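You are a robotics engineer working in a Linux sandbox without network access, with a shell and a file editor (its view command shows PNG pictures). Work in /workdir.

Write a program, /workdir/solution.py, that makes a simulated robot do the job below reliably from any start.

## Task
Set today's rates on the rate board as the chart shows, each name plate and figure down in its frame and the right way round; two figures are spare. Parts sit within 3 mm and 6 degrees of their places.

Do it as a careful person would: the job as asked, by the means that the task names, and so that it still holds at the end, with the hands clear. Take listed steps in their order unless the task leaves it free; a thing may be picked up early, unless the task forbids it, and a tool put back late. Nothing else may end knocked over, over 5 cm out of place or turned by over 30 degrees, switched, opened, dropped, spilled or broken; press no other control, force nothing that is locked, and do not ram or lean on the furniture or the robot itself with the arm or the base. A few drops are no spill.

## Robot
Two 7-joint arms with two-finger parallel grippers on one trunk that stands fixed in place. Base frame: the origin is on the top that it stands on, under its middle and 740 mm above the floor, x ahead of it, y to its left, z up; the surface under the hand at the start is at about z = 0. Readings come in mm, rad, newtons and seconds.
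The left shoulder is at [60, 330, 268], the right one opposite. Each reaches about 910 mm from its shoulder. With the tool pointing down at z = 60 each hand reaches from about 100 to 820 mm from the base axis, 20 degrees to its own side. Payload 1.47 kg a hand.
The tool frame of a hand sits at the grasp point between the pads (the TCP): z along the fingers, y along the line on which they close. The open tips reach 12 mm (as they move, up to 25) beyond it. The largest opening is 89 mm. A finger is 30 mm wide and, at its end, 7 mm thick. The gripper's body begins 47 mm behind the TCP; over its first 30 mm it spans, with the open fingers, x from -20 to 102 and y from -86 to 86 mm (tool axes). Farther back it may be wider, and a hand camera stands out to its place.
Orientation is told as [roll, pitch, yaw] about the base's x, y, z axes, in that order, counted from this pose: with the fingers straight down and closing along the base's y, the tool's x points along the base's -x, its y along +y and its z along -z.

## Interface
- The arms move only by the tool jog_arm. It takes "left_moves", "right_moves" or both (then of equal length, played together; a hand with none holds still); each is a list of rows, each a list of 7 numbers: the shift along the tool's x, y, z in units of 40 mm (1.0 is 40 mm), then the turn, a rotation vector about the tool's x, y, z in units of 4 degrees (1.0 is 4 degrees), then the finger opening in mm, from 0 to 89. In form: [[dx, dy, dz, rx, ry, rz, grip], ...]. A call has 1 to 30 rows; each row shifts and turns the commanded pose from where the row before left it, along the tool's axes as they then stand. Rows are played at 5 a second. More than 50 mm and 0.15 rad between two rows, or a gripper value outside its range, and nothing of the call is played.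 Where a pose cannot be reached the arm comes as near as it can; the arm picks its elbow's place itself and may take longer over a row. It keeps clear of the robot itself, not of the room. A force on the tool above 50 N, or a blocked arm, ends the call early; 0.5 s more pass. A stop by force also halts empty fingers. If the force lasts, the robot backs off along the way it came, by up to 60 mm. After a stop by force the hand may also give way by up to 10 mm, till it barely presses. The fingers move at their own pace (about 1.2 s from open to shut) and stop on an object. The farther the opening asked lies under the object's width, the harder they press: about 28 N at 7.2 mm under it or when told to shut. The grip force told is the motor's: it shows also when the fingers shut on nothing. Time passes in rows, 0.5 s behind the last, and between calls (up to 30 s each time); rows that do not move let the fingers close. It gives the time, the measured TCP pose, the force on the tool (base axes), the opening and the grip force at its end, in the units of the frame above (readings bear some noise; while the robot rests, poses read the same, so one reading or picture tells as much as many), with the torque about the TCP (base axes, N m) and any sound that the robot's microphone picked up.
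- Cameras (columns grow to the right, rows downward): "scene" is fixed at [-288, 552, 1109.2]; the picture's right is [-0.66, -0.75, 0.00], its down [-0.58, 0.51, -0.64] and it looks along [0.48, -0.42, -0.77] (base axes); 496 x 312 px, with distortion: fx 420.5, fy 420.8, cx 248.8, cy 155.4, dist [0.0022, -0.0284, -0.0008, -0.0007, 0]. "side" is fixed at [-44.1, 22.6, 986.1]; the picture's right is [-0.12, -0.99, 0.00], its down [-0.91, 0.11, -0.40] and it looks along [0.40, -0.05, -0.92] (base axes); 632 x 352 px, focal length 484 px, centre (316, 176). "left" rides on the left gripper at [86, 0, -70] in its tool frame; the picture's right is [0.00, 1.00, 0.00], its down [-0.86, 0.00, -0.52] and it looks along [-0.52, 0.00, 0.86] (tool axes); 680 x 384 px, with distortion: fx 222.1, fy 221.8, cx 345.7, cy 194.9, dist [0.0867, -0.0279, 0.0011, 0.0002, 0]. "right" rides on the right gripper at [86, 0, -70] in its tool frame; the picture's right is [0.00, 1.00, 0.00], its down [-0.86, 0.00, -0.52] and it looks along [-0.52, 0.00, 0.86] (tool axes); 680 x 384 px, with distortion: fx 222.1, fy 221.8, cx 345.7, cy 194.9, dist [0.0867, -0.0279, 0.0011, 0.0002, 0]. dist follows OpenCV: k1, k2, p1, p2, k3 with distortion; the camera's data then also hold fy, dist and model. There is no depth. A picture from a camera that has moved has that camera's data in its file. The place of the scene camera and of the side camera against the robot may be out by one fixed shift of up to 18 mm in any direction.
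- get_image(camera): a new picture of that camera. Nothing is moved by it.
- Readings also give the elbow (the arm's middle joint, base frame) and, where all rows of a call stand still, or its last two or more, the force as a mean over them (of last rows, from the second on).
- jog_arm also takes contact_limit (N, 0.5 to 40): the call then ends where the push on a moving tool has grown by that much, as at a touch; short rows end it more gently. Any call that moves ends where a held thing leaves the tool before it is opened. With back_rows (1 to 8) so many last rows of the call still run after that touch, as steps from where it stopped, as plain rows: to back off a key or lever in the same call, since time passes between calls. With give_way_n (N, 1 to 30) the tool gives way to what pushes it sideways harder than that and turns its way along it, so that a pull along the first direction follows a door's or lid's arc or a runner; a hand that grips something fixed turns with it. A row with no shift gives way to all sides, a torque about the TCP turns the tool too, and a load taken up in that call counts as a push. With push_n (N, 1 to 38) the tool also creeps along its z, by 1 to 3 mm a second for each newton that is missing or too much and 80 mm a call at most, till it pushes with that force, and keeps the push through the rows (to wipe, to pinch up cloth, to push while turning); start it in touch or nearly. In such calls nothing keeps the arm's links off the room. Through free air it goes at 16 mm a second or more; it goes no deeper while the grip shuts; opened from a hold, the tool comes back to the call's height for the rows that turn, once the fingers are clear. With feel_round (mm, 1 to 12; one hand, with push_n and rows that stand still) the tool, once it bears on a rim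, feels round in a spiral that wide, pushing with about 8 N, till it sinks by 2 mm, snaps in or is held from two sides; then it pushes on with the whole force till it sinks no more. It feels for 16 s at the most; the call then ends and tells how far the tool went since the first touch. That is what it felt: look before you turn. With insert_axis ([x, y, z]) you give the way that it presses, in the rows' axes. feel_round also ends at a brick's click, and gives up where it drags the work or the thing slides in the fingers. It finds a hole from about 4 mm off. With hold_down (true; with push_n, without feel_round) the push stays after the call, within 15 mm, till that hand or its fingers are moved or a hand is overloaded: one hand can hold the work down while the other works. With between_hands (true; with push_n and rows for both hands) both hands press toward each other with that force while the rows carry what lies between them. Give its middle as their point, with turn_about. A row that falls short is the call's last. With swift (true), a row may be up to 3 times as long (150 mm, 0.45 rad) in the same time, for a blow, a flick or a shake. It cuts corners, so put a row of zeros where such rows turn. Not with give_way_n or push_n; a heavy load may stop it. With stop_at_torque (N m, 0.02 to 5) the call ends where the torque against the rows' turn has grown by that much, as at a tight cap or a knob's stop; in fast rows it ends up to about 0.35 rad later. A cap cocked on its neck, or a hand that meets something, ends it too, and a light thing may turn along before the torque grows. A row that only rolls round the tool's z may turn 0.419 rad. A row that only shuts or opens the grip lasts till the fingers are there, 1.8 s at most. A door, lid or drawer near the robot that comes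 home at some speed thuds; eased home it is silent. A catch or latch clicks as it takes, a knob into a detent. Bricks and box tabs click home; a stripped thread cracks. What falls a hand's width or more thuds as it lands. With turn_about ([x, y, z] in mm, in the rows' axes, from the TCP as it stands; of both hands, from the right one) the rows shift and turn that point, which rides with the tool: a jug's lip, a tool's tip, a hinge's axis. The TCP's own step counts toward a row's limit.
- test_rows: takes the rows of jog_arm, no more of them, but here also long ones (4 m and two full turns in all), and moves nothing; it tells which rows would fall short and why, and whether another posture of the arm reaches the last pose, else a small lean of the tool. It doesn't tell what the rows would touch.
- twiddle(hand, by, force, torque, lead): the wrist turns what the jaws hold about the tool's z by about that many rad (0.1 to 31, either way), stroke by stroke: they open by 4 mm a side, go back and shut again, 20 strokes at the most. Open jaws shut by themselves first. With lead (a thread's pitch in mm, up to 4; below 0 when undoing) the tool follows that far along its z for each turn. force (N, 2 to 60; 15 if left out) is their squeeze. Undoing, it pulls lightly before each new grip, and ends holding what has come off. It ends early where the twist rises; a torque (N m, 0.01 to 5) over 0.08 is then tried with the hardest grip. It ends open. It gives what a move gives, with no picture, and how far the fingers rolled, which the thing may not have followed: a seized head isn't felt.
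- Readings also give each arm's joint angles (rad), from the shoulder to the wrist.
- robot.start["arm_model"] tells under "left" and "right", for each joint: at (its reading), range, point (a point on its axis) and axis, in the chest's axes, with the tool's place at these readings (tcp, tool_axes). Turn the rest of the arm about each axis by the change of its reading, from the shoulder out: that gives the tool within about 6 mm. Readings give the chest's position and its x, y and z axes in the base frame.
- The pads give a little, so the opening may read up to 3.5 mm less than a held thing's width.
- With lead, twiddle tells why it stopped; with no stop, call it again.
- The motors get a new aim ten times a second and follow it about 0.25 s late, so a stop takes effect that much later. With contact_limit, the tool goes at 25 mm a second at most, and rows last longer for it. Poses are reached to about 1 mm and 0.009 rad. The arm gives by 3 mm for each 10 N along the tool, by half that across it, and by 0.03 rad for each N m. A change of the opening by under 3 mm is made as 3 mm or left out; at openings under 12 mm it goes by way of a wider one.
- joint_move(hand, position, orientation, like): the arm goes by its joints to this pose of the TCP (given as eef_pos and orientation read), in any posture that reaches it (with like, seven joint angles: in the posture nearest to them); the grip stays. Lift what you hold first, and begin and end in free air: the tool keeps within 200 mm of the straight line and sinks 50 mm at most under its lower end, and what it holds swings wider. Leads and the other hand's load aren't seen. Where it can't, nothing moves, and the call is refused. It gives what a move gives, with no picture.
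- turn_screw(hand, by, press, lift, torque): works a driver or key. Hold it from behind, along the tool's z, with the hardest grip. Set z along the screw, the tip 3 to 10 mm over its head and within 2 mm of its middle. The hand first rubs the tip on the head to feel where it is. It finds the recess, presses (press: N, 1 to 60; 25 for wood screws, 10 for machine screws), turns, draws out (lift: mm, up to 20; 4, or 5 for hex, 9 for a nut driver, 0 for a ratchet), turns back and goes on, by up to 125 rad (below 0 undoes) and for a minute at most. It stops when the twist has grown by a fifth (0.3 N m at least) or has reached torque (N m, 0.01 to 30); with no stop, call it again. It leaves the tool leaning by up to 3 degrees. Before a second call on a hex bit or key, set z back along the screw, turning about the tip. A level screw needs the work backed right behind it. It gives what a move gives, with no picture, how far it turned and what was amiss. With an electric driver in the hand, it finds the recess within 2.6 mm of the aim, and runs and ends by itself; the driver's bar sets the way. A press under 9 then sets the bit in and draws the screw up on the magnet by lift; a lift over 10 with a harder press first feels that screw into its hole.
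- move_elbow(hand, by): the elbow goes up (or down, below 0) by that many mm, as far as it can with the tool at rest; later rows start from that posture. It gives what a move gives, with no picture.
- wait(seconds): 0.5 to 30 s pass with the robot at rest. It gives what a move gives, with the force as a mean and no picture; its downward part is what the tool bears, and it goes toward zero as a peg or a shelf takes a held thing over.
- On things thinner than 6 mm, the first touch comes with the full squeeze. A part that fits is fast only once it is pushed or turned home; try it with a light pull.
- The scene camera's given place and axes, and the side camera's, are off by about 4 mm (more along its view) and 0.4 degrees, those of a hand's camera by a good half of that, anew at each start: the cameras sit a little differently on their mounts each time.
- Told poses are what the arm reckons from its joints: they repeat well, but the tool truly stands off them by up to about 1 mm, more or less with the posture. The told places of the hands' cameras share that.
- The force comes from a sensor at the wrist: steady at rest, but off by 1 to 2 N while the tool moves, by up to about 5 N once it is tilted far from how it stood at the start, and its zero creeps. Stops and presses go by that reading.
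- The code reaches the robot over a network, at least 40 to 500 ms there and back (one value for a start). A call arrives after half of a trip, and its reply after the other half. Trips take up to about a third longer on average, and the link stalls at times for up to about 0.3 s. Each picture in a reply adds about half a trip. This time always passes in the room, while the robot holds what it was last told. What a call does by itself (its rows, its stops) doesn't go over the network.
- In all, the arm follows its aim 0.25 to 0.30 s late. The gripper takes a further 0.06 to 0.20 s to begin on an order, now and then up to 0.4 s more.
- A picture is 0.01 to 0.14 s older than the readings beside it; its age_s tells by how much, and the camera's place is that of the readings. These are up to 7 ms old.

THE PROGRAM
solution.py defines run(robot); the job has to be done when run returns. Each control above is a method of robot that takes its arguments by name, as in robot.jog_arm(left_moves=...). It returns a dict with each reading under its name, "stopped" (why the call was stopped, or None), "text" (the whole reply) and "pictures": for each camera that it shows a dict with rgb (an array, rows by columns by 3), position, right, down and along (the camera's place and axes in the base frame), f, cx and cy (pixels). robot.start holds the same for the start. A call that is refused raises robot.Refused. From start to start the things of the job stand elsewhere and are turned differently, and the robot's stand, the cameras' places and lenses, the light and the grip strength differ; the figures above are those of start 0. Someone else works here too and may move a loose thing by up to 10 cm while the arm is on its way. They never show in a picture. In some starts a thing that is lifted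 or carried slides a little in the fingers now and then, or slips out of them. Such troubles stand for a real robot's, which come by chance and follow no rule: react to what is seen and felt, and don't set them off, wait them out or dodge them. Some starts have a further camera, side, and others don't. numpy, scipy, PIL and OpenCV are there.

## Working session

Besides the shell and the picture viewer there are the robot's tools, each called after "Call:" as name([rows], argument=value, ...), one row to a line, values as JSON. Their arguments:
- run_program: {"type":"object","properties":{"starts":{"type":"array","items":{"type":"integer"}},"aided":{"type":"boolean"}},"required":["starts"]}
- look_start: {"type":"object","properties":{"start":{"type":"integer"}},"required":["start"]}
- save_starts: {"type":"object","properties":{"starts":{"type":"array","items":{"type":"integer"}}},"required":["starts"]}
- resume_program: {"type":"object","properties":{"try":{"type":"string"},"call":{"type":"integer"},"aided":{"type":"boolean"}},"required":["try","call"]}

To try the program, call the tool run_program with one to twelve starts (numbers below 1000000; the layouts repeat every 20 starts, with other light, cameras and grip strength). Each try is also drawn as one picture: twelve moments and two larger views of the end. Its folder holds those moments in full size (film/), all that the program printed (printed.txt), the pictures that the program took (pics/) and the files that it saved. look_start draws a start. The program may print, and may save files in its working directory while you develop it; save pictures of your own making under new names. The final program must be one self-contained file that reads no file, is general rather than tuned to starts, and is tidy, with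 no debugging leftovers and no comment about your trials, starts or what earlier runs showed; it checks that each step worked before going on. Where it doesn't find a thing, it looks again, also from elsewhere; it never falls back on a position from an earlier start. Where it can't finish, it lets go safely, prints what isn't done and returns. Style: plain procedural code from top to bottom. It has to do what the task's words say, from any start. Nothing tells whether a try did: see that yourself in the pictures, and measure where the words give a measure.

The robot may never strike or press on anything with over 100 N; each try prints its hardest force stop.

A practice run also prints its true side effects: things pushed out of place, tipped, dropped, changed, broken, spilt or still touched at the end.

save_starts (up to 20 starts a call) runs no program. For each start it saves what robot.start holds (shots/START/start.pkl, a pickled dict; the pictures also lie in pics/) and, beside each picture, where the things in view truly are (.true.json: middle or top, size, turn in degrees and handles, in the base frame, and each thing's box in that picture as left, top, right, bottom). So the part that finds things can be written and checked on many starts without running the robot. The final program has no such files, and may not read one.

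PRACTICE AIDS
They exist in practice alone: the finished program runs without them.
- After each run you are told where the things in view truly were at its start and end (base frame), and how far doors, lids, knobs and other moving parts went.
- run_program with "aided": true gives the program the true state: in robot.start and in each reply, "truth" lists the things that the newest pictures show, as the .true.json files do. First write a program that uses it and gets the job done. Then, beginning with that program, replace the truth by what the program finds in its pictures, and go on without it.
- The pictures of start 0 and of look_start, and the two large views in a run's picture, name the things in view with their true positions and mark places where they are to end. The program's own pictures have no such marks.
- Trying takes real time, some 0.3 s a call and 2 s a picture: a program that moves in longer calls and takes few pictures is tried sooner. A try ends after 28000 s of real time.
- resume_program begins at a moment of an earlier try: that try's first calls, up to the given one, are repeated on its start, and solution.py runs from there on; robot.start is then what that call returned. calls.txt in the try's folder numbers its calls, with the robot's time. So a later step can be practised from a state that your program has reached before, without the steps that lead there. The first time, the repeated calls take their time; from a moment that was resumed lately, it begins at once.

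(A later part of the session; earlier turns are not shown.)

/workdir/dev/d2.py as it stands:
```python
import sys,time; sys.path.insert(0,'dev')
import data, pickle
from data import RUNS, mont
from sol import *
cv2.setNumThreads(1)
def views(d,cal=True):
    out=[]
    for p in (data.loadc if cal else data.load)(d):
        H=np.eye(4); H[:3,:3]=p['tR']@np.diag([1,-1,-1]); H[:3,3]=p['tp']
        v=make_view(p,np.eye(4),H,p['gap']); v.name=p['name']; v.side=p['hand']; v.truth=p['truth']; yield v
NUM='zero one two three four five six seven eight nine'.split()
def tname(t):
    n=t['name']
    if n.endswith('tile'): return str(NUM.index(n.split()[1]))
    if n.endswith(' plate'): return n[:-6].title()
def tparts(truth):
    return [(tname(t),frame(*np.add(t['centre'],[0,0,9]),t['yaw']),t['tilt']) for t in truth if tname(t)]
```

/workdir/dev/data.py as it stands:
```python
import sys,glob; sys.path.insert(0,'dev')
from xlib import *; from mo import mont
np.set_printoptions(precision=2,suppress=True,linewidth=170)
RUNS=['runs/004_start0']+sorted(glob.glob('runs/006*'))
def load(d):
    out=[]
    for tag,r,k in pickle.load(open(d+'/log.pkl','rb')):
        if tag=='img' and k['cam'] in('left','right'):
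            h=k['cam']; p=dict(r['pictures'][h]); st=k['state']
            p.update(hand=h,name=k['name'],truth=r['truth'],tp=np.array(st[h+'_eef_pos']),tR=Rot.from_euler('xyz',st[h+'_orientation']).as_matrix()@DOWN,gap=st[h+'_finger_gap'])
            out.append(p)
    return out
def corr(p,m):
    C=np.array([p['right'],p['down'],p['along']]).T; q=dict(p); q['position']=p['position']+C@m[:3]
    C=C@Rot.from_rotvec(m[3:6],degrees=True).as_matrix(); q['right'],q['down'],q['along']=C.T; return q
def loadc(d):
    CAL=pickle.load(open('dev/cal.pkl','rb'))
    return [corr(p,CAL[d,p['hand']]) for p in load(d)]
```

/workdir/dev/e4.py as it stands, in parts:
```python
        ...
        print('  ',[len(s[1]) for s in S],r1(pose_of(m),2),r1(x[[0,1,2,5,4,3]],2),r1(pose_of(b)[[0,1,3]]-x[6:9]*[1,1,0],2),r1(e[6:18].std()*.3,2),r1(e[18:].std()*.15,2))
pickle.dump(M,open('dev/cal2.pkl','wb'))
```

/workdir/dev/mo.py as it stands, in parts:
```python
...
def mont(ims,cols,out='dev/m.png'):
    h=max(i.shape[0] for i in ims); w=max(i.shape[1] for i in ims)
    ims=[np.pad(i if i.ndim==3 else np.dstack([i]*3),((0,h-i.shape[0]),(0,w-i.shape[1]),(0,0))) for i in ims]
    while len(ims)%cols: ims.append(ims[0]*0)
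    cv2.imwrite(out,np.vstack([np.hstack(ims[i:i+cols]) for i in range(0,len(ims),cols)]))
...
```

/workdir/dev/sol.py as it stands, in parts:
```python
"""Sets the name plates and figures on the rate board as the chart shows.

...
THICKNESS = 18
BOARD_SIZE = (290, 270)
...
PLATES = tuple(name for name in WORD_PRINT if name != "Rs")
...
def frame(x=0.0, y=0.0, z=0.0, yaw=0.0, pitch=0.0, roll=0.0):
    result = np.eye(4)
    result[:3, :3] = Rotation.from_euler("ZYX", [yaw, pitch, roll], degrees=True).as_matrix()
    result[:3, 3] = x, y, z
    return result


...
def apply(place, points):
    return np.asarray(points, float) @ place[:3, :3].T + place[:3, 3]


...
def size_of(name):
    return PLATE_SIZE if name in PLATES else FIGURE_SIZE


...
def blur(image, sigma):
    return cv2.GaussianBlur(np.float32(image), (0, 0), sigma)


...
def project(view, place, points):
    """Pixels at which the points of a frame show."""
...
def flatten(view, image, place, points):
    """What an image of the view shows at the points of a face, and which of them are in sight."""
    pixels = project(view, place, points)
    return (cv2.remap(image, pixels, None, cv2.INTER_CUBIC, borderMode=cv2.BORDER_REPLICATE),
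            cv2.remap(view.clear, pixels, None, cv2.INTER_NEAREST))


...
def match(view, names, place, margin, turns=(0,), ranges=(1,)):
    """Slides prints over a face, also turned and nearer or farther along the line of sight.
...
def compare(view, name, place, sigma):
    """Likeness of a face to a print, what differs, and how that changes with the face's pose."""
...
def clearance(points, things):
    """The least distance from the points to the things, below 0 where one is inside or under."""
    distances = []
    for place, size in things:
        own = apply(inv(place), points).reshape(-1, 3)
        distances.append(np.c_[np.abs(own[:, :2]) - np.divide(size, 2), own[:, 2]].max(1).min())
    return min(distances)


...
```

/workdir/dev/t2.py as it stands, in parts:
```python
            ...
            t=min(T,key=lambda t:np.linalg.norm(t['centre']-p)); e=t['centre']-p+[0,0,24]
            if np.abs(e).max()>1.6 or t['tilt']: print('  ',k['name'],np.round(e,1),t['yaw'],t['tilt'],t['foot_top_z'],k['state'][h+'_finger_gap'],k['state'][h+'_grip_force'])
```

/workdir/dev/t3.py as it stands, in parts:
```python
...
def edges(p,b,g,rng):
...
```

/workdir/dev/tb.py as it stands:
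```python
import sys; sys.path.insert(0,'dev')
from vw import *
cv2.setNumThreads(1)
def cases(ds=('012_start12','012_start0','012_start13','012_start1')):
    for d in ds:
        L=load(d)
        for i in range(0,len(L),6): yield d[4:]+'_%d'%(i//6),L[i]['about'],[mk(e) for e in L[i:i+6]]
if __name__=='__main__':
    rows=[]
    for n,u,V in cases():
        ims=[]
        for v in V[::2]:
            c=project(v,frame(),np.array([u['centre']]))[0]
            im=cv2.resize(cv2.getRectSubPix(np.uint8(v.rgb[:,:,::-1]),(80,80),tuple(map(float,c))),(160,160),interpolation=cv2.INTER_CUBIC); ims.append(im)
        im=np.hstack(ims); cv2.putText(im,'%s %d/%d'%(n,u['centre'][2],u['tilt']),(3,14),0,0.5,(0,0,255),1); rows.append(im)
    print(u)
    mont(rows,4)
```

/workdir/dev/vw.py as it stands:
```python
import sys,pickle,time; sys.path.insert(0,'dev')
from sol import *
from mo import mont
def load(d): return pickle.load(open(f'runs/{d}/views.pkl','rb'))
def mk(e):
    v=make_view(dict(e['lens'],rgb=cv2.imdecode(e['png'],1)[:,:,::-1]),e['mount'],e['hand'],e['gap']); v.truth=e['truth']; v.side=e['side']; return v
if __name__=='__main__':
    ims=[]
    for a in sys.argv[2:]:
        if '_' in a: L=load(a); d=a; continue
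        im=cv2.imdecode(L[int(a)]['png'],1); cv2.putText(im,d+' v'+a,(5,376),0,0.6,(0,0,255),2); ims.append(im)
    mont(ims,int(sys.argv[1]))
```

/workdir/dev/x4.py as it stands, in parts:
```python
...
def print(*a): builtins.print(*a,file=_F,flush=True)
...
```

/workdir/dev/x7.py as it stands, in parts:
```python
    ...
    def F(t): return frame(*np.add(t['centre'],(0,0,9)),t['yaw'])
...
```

```bash
cd /workdir && cat > dev/p_body.py <<'E'
# ---------------------------------------------------------------- parts that have tumbled

def edges_in(views, corner, shape):
    """For voxels of 2 mm: a matrix that tells how well an edge of any direction shows there."""
    points = corner + 2 * np.indices(shape).reshape(3, shape[0], -1).transpose(1, 2, 0)
    total, count = 0, 1
    for view in views:
        shade, seen = flatten(view, np.log(blur(view.rgb, 0.8) + 20), frame(), points)
        slopes = np.stack(np.gradient(shade.reshape(*shape, 3), axis=(0, 1, 2)), -1)
        contrast = gaussian_filter((slopes ** 2).sum((3, 4)), 2.5) + EPS
        slopes *= (seen.reshape(shape) / np.sqrt(contrast))[..., None, None]
        total, count = total + slopes.swapaxes(3, 4) @ slopes, count + seen.reshape(shape)
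    total /= count[..., None, None]
    return np.einsum("...ii,jk", total, np.eye(3, dtype=np.float32)) - KK * total


def outline_scores(edges, corner, size, poses):
    """How well the edges of a block show, for each of many poses of its middle."""
    turns = Rotation.from_euler("ZYX", poses[:, 3:], degrees=True).as_matrix()
    scores, weights = [], []
    for axis, one, other in product(range(3), (-1, 1), (-1, 1)):
        own = np.roll([(along, one, other) for along in (-0.7, -0.25, 0.25, 0.7)], axis, 1)
        points = poses[:, None, :3] + own * size / 2 @ turns.swapaxes(1, 2)
        voxels = np.clip(np.int32((points - corner) / 2 + 0.5), 0, np.subtract(edges.shape[:3], 1))
        strength = np.einsum("ni,nij,nj->n", turns[..., axis], edges[tuple(voxels.T)].mean(0),
                             turns[..., axis])
        scores.append(np.sqrt(np.maximum(strength, 0)))
        weights.append(np.clip(turns[:, 2] @ own.mean(0) + WV, 0, 1))
    return np.average(scores, 0, weights)


E
cat > dev/e7.py <<'E'
from tb import *
import sol
from scipy.ndimage import gaussian_filter
from d2 import tname
EPS=0.001; KK=3; WV=0.6
exec(open('dev/p_body.py').read())
M=pickle.load(open('dev/cal2.pkl','rb'))
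MT={'start12':load('010_start12')[-1]['mount'],'start0':load('010_start0')[-1]['mount']}
for (d,h),(m,b) in M.items():
    if h=='right' and d.split('_')[-1] in('start13','start1'): MT[d.split('_')[-1]]=m
def mycases():
    for n,u,V in cases():
        for v in V: v.camera=v.camera@MT[n.split('_')[0]]
        T={(t['name'],tuple(t['centre'])):t for v in V for t in v.truth}.values()
        yield n,u,V,[t for t in T if norm(np.subtract(t['centre'],u['centre']))>3]
if __name__=='__main__':
  rng=np.random.default_rng(0); size=np.array([30,34,18]); ims=[]
  for n,u,V,T in mycases():
    t0=time.time()
    c=np.array(u['centre'])*(1,1,0)+np.r_[rng.uniform(-50,50,2),0]; corner=c-(130,130,0); shape=(130,130,32)
    E=edges_in(V,corner,shape); t1=time.time()
    others=np.array([t['centre'] for t in T if tname(t)])
    B=[t for t in T if t['name']=='rate board']
    def ok(P):
        good=(norm(P[:,None,:3]-others,axis=-1).min(1)>17)
        R=Rotation.from_euler("ZYX", P[:, 3:], degrees=True).as_matrix(); low=P[:,2]-np.abs(R[:,2])@size/2
        onb=(np.abs(P[:,:2]-B[0]['centre'][:2])<(125,135)).all(1) if B else 0
        return good&(low>16*onb-2)
    N=100000
    P=np.c_[c+rng.uniform((-100,-100,9),(100,100,45),(N,3)),rng.uniform(0,180,N),np.zeros((N,2))]
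    P[np.arange(N),rng.integers(4,6,N)]=np.clip(rng.uniform(-40,130,N),0,90)*rng.choice((-1,1),N)
    P=P[ok(P)]
    for sig,keep,step,it in ((1.3,1500,3,15),(0.7,150,1.5,30),(0,40,0.7,40)):
        Eb=gaussian_filter(E,(sig,sig,sig,0,0)); S=outline_scores(Eb,corner,size,P); i=np.argsort(-S)[:keep]; P,S=P[i],S[i]
        for _ in range(it):
            Q=P+rng.normal(size=P.shape)*(1,1,1,3,3,3)*step*rng.uniform(0.2,1,(len(P),1)); s=outline_scores(Eb,corner,size,Q)*ok(Q); b=s>S; P[b],S[b]=Q[b],s[b]
    i=S.argmax(); F=frame(*P[i]); far=norm(P[:,:3]-u['centre'],axis=1)>20
    print(n,u['centre'][2],u['tilt'],'score %.2f'%S[i],'err',np.round(P[i,:3]-u['centre'],1),'tilt %.0f'%np.degrees(np.arccos(abs(F[2,2]))),'yaw %.0f'%((P[i,3]-u['yaw']+45)%90-45),'rival %.2f'%(S[far].max() if far.any() else 0),'n',(~far).sum(),'t %.1f %.1f'%(t1-t0,time.time()-t1),flush=True)
E
cd /workdir && PYTHONPATH=dev python3 dev/e7.py
```

```text
Traceback (most recent call last):
  File "/workdir/dev/e7.py", line 1, in <module>
    from tb import *
  File "/workdir/dev/tb.py", line 2, in <module>
    from vw import *
  File "/workdir/dev/vw.py", line 2, in <module>
    from sol import *
  File "/workdir/dev/sol.py", line 11, in <module>
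    import cv2
ModuleNotFoundError: No module named 'cv2'
```

```bash
cd /workdir && python3 dev/e7.py
```

```text
start12_0 16.0 152 score 1.35 err [ 0.6  0.4 -0.4] tilt 26 yaw 3 rival 0.00 n 40 t 1.2 1.8
start12_1 15.0 90 score 1.35 err [ 0.1 -0.9  0.5] tilt 88 yaw -6 rival 0.86 n 31 t 1.2 1.5
start12_2 25.0 30 score 1.16 err [ 1.   1.  -0.7] tilt 24 yaw -2 rival 0.00 n 40 t 1.1 1.7
start12_3 25.0 63 score 0.98 err [-0.4  1.3 -0.2] tilt 71 yaw -15 rival 0.81 n 22 t 1.1 1.6
start12_4 15.0 90 score 1.38 err [ 0.9 -0.8 -0.2] tilt 88 yaw -21 rival 0.90 n 36 t 1.1 1.6
start12_5 28.0 166 score 1.34 err [ 0.9 -0.4  0.4] tilt 14 yaw -1 rival 0.00 n 40 t 1.1 1.1
start12_6 19.0 90 score 1.27 err [ 0.7 -1.1 -1.3] tilt 85 yaw -9 rival 0.82 n 39 t 0.8 1.3
start12_7 23.0 90 score 1.05 err [ 1.3 -0.2  0. ] tilt 88 yaw 3 rival 0.81 n 14 t 0.9 1.2
start0_0 17.0 130 score 1.13 err [ 0.8 -2.   1. ] tilt 55 yaw -10 rival 0.86 n 38 t 1.3 1.3
start0_1 17.0 129 score 1.23 err [-0.8 -0.8  0.9] tilt 44 yaw 0 rival 0.00 n 40 t 0.8 1.2
start0_2 13.0 180 score 1.30 err [ 0.8 -1.7 -0.3] tilt 2 yaw 1 rival 0.88 n 39 t 0.8 1.2
start0_3 13.0 180 score 1.21 err [-0.2  0.1 -0.2] tilt 2 yaw -0 rival 0.90 n 33 t 0.8 1.2
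start13_0 19.0 90 score 1.25 err [ 0.5  1.7 -0.7] tilt 88 yaw -5 rival 0.00 n 40 t 0.8 1.3
start13_1 13.0 180 score 1.29 err [-0.4  0.7 -0.3] tilt 2 yaw -1 rival 0.00 n 40 t 0.8 1.4
start13_2 15.0 90 score 1.30 err [0.9 0.9 0.6] tilt 90 yaw -20 rival 0.00 n 40 t 0.8 1.3
start13_3 19.0 90 score 1.17 err [-0.1 -0.  -1. ] tilt 88 yaw 39 rival 0.83 n 24 t 0.9 1.2
start13_4 19.0 90 score 1.18 err [ 1.   0.9 -0.6] tilt 88 yaw 11 rival 0.80 n 30 t 0.8 1.2
start13_5 13.0 180 score 1.30 err [ 0.5  0.4 -0.2] tilt 2 yaw -1 rival 0.91 n 38 t 0.8 1.2
start1_0 15.0 29 score 1.20 err [-1.7  2.8 -0.1] tilt 26 yaw -0 rival 0.80 n 33 t 0.9 1.5
start1_1 21.0 90 score 1.36 err [ 0.5  1.9 -0.2] tilt 88 yaw 2 rival 0.98 n 28 t 0.8 1.2
start1_2 9.0 180 score 1.44 err [0.  1.5 0.2] tilt 2 yaw 0 rival 0.00 n 40 t 0.8 1.2
start1_3 13.0 180 score 1.41 err [0.1 1.7 0.1] tilt 2 yaw -2 rival 0.00 n 40 t 0.8 1.3
start1_4 15.0 90 score 1.36 err [-0.7  2.   0.7] tilt 89 yaw -3 rival 0.94 n 37 t 0.8 1.2
start1_5 37.0 83 score 1.14 err [0.4 3.5 0.4] tilt 77 yaw -33 rival 0.92 n 33 t 1.0 1.3
```

```bash
cd /workdir && cat > dev/p_body.py <<'E'
# ---------------------------------------------------------------- finding a part that has tumbled

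def edges_in(views, corner, shape):
    """For each voxel of 2 mm, a matrix that tells how well an edge of any direction shows there."""
    points = corner + 2 * np.indices(shape).reshape(3, shape[0], -1).transpose(1, 2, 0)
    total, count = 0, 1
    for view in views:
        shade, seen = flatten(view, np.log(blur(view.rgb, 0.7) + 20), frame(), points)
        slopes = np.stack(np.gradient(shade.reshape(*shape, 3), axis=(0, 1, 2)), -1)
        contrast = gaussian_filter((slopes ** 2).sum((3, 4)), 2.5) + 0.001
        slopes *= (seen.reshape(shape) / np.sqrt(contrast))[..., None, None]
        total, count = total + slopes.swapaxes(3, 4) @ slopes, count + seen.reshape(shape)
    total /= count[..., None, None]
    return np.einsum("...ii,jk", total, np.eye(3, dtype=np.float32)) - 3 * total


def outline_scores(edges, corner, half, middles, turns):
    """How well the outline of a block shows, for each of many poses; upper edges count most."""
    scores, weights = [], []
    for axis, one, other in product(range(3), (-1, 1), (-1, 1)):
        own = np.roll([(along, one, other) for along in np.linspace(-0.8, 0.8, 5)], axis, 1)
        points = middles[:, None] + own * half @ turns.swapaxes(1, 2)
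        voxels = np.clip(np.int32((points - corner) / 2 + 0.5), 0, np.subtract(edges.shape[:3], 1))
        mean = edges[tuple(voxels.T)].mean(0)
        strength = np.einsum("ni,nij,nj->n", turns[..., axis], mean, turns[..., axis])
        scores.append(np.sqrt(np.maximum(strength, 0)))
        weights.append(np.clip(turns[:, 2] @ own.mean(0) + 0.6, 0, 1))
    return np.average(scores, 0, weights)


def block_in(views, name, around, things):
    """The frame of the middle of a block of a part's size that lies clear of the things, or None.

    Many poses at random are scored by their outline; the best are bettered in ever finer steps.
    """
    random, count, half = np.random.default_rng(0), 150000, np.r_[size_of(name), THICKNESS] / 2
    width = int(ROLLS + half[0] + 10)
    corner = np.r_[around[:2, 3] - width, 0]
    sharp = edges_in(views, corner, (width, width, 36))
    angles = np.c_[random.uniform(0, 180, count), random.normal(0, 5, (count, 2))]
    tipped = 2 if name in PLATES else random.integers(1, 3, count)
    angles[np.arange(count), tipped] = random.choice([*range(0, 180, 10), *[0, 90] * 6], count)
    turns = Rotation.from_euler("ZYX", angles, degrees=True).as_matrix()
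    middles = np.c_[around[:2, 3] + random.uniform(-ROLLS, ROLLS, (count, 2)),
                    random.uniform(9, 50, count)]
    core = np.array([*product((-1, 0, 1), repeat=3)]) * (half - 4)
    for sigma, keep, step in ((1.3, 10000, 3), (1, 1500, 2), (0.5, 200, 1), (0, 50, 0.5)):
        edges = gaussian_filter(sharp, (sigma, sigma, sigma, 0, 0))
        scores = outline_scores(edges, corner, half, middles, turns)
        best = np.argsort(-scores)[:keep]
        middles, turns, scores = middles[best], turns[best], scores[best]
        for _ in range(int(12 / step ** 2)):
            shift, spin = random.normal(0, step * 0.7, (2, len(best), 3))
            trial = middles + shift, turns @ Rotation.from_rotvec(spin / (sum(half) - half)).as_matrix()
            trial_scores = outline_scores(edges, corner, half, *trial)
            better = trial_scores > scores
            for kept, tried in zip((middles, turns, scores), (*trial, trial_scores)):
                kept[better] = tried[better]
        free = clearance(middles[:, None] + core @ turns.swapaxes(1, 2), things) > 0
        if not free.any():
            return None
        middles, turns, scores = middles[free], turns[free], scores[free]
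    block = frame(*middles[scores.argmax()])
    block[:3, :3] = turns[scores.argmax()]
    return block, scores.max()


def clearance(points, things):
    """The least distance from the points to the things, below 0 where one is inside or under."""
    distances = []
    for place, (width, height) in things:
        x, y, z = np.moveaxis(apply(inv(place), points), -1, 0)
        distances.append(np.max([abs(x) - width / 2, abs(y) - height / 2, z], 0).min(-1))
    return np.min(distances, 0)
E
cat > dev/e8.py <<'E'
from e7 import *
ROLLS=100
exec(open('dev/p_body.py').read())
rng=np.random.default_rng(0); rows=[]; RES=[]
for n,u,V,T in mycases():
    c=frame(*(np.array(u['centre'])[:2]+rng.uniform(-50,50,2))); t0=time.time(); name=tname(u)
    things=[(frame(),(3000,3000))]+[(frame(*t['centre'][:2],16,t['yaw']),BOARD_SIZE) for t in T if t['name']=='rate board']
    things+=[(frame(*t['centre'][:2],t['foot_top_z'][1]-(t['tilt']%90>5)*8,t['yaw']),(30,34) if t['tilt']%180==0 else (16,16)) for t in T if tname(t)]
    F,s=block_in(V,name,c,things); t1=time.time()
    r=block_in(V,name,c,things+[(frame(*u['centre'][:2],60),(50,50))])
    sc=[]
    for flip in (0,180):
        best=[]
        for way in (0,90,180,270):
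            P=F@frame(0,0,0,way,0,flip)@frame(z=9); b=0
            for v in V:
                if compare(v,name,P,1.5)[1].size: b=max(b,compare(v,name,match(v,[name],P,(4,4))[0][2],1.5)[0])
            best.append(b)
        sc.append('nz %.1f '%P[2,2]+' '.join('%.2f'%x for x in best))
    print(n,u['tilt'],'score %.2f rival %.2f'%(s,r[1] if r else 0),np.round(F[:3,3]-u['centre'],1),sc,'t %.1f'%(t1-t0),flush=True)
    ims=[]; RES.append(F)
    for v in V[::2]:
        p=project(v,frame(),np.array([u['centre']]))[0]
        im=cv2.resize(cv2.getRectSubPix(np.uint8(v.rgb[:,:,::-1]),(80,80),tuple(map(float,p))),(160,160),interpolation=cv2.INTER_CUBIC)
        for q in project(v,F,np.array([*product((-15,15),(-17,17),(-9,9))])): cv2.circle(im,tuple(np.int32((q-p)*2+80).tolist()),2,(0,0,255),-1)
        ims.append(im)
    im=np.hstack(ims); cv2.putText(im,'%s %d/%d'%(n,u['centre'][2],u['tilt']),(3,14),0,0.5,(0,0,255),1); rows.append(im)
mont(rows,4)
E
sed -i '/^exec(open/d' dev/e7.py; python3 dev/e8.py
```

```text
start12_0 152 score 1.29 rival 0.74 [ 1.1  0.5 -1. ] ['nz 0.9 0.00 0.00 0.00 0.00', 'nz -0.9 0.00 0.00 0.00 0.00'] t 3.9
start12_1 90 score 1.29 rival 0.80 [ 0.1 -1.5 -0.6] ['nz -0.1 0.34 0.20 0.89 0.11', 'nz 0.1 0.29 0.19 0.34 0.17'] t 3.7
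start12_2 30 score 0.91 rival 0.82 [-0.8  0.1 -2.6] ['nz -0.9 0.00 0.00 0.00 0.00', 'nz 0.9 0.72 0.05 0.94 0.11'] t 2.9
start12_3 63 score 1.04 rival 0.80 [ 0.6 -1.3 -0.2] ['nz -0.4 0.00 0.00 0.00 0.00', 'nz 0.4 0.96 0.12 0.79 0.38'] t 4.1
start12_4 90 score 1.31 rival 0.89 [ 0.5 -0.2 -1.2] ['nz 0.0 0.37 0.34 0.29 0.22', 'nz -0.0 0.92 0.17 0.41 0.08'] t 2.8
start12_5 166 score 1.28 rival 0.79 [ 1.2 -0.4  1. ] ['nz 1.0 0.00 0.13 0.00 0.17', 'nz -1.0 0.00 0.00 0.00 0.00'] t 2.8
start12_6 90 score 1.26 rival 0.76 [0.4 0.2 0.4] ['nz -0.0 0.38 0.04 0.19 0.08', 'nz 0.0 0.81 0.24 0.29 0.16'] t 2.8
start12_7 90 score 1.04 rival 0.80 [ 2.  -1.5 -1.5] ['nz 0.1 0.35 0.13 0.70 0.07', 'nz -0.1 0.14 0.19 0.21 0.32'] t 4.3
start0_0 130 score 0.99 rival 0.82 [ 0.8 -1.5  0.4] ['nz 0.5 0.00 0.09 0.02 0.02', 'nz -0.5 0.00 0.00 0.00 0.00'] t 2.9
start0_1 129 score 1.26 rival 0.85 [-0.8 -0.3  0.5] ['nz -0.6 0.00 0.00 0.00 0.00', 'nz 0.6 0.09 0.00 0.13 0.13'] t 2.8
start0_2 180 score 1.20 rival 0.69 [ 0.7 -0.2 -0. ] ['nz 1.0 0.03 0.03 0.11 0.15', 'nz -1.0 0.00 0.00 0.00 0.00'] t 2.8
start0_3 180 score 1.16 rival 0.95 [ 0.   0.7 -0.5] ['nz 1.0 0.12 0.15 0.08 0.16', 'nz -1.0 0.00 0.00 0.00 0.00'] t 4.4
start13_0 90 score 1.24 rival 0.76 [ 1.8  1.8 -0. ] ['nz -0.0 0.00 0.10 0.00 0.02', 'nz 0.0 0.81 0.21 0.40 0.19'] t 3.2
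start13_1 180 score 1.25 rival 0.86 [ 0.1  0.5 -0.5] ['nz 1.0 0.03 0.00 0.04 0.13', 'nz -1.0 0.00 0.00 0.00 0.00'] t 2.8
start13_2 90 score 1.19 rival 0.82 [1.3 3.4 0. ] ['nz 0.2 0.27 0.23 0.56 0.25', 'nz -0.2 0.00 0.00 0.00 0.00'] t 2.7
start13_3 90 score 1.09 rival 0.82 [ 0.2  0.7 -2.3] ['nz -0.0 0.26 0.19 0.23 0.16', 'nz 0.0 0.65 0.17 0.39 0.12'] t 2.6
start13_4 90 score 1.17 rival 0.79 [ 1.2  1.4 -0.2] ['nz -0.0 0.32 0.02 0.45 0.05', 'nz 0.0 0.09 0.00 0.20 0.00'] t 2.7
start13_5 180 score 1.25 rival 0.82 [ 0.1 -0.2 -1.6] ['nz 1.0 0.14 0.12 0.09 0.17', 'nz -1.0 0.00 0.00 0.00 0.00'] t 2.8
start1_0 29 score 1.01 rival 0.78 [-0.5  1.5  0.2] ['nz 0.8 0.37 0.14 0.96 0.09', 'nz -0.8 0.00 0.00 0.00 0.00'] t 2.8
start1_1 90 score 1.27 rival 0.78 [0.5 1.1 1.2] ['nz 0.0 0.80 0.13 0.92 0.07', 'nz -0.0 0.02 0.00 0.03 0.00'] t 3.4
start1_2 180 score 1.30 rival 0.77 [ 0.4  2.2 -0.5] ['nz 1.0 0.11 0.00 0.00 0.08', 'nz -1.0 0.00 0.00 0.00 0.00'] t 2.9
start1_3 180 score 1.38 rival 0.73 [-0.2  1.3 -1. ] ['nz 1.0 0.12 0.25 0.00 0.20', 'nz -1.0 0.00 0.00 0.00 0.00'] t 3.5
start1_4 90 score 1.24 rival 0.80 [1.3 1.4 0.3] ['nz -0.1 0.41 0.11 0.82 0.13', 'nz 0.1 0.05 0.15 0.16 0.00'] t 3.7
start1_5 83 score 1.13 rival 0.82 [-0.3  4.  -0.2] ['nz 0.2 0.13 0.21 0.81 0.24', 'nz -0.2 0.23 0.08 0.00 0.00'] t 3.5
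```

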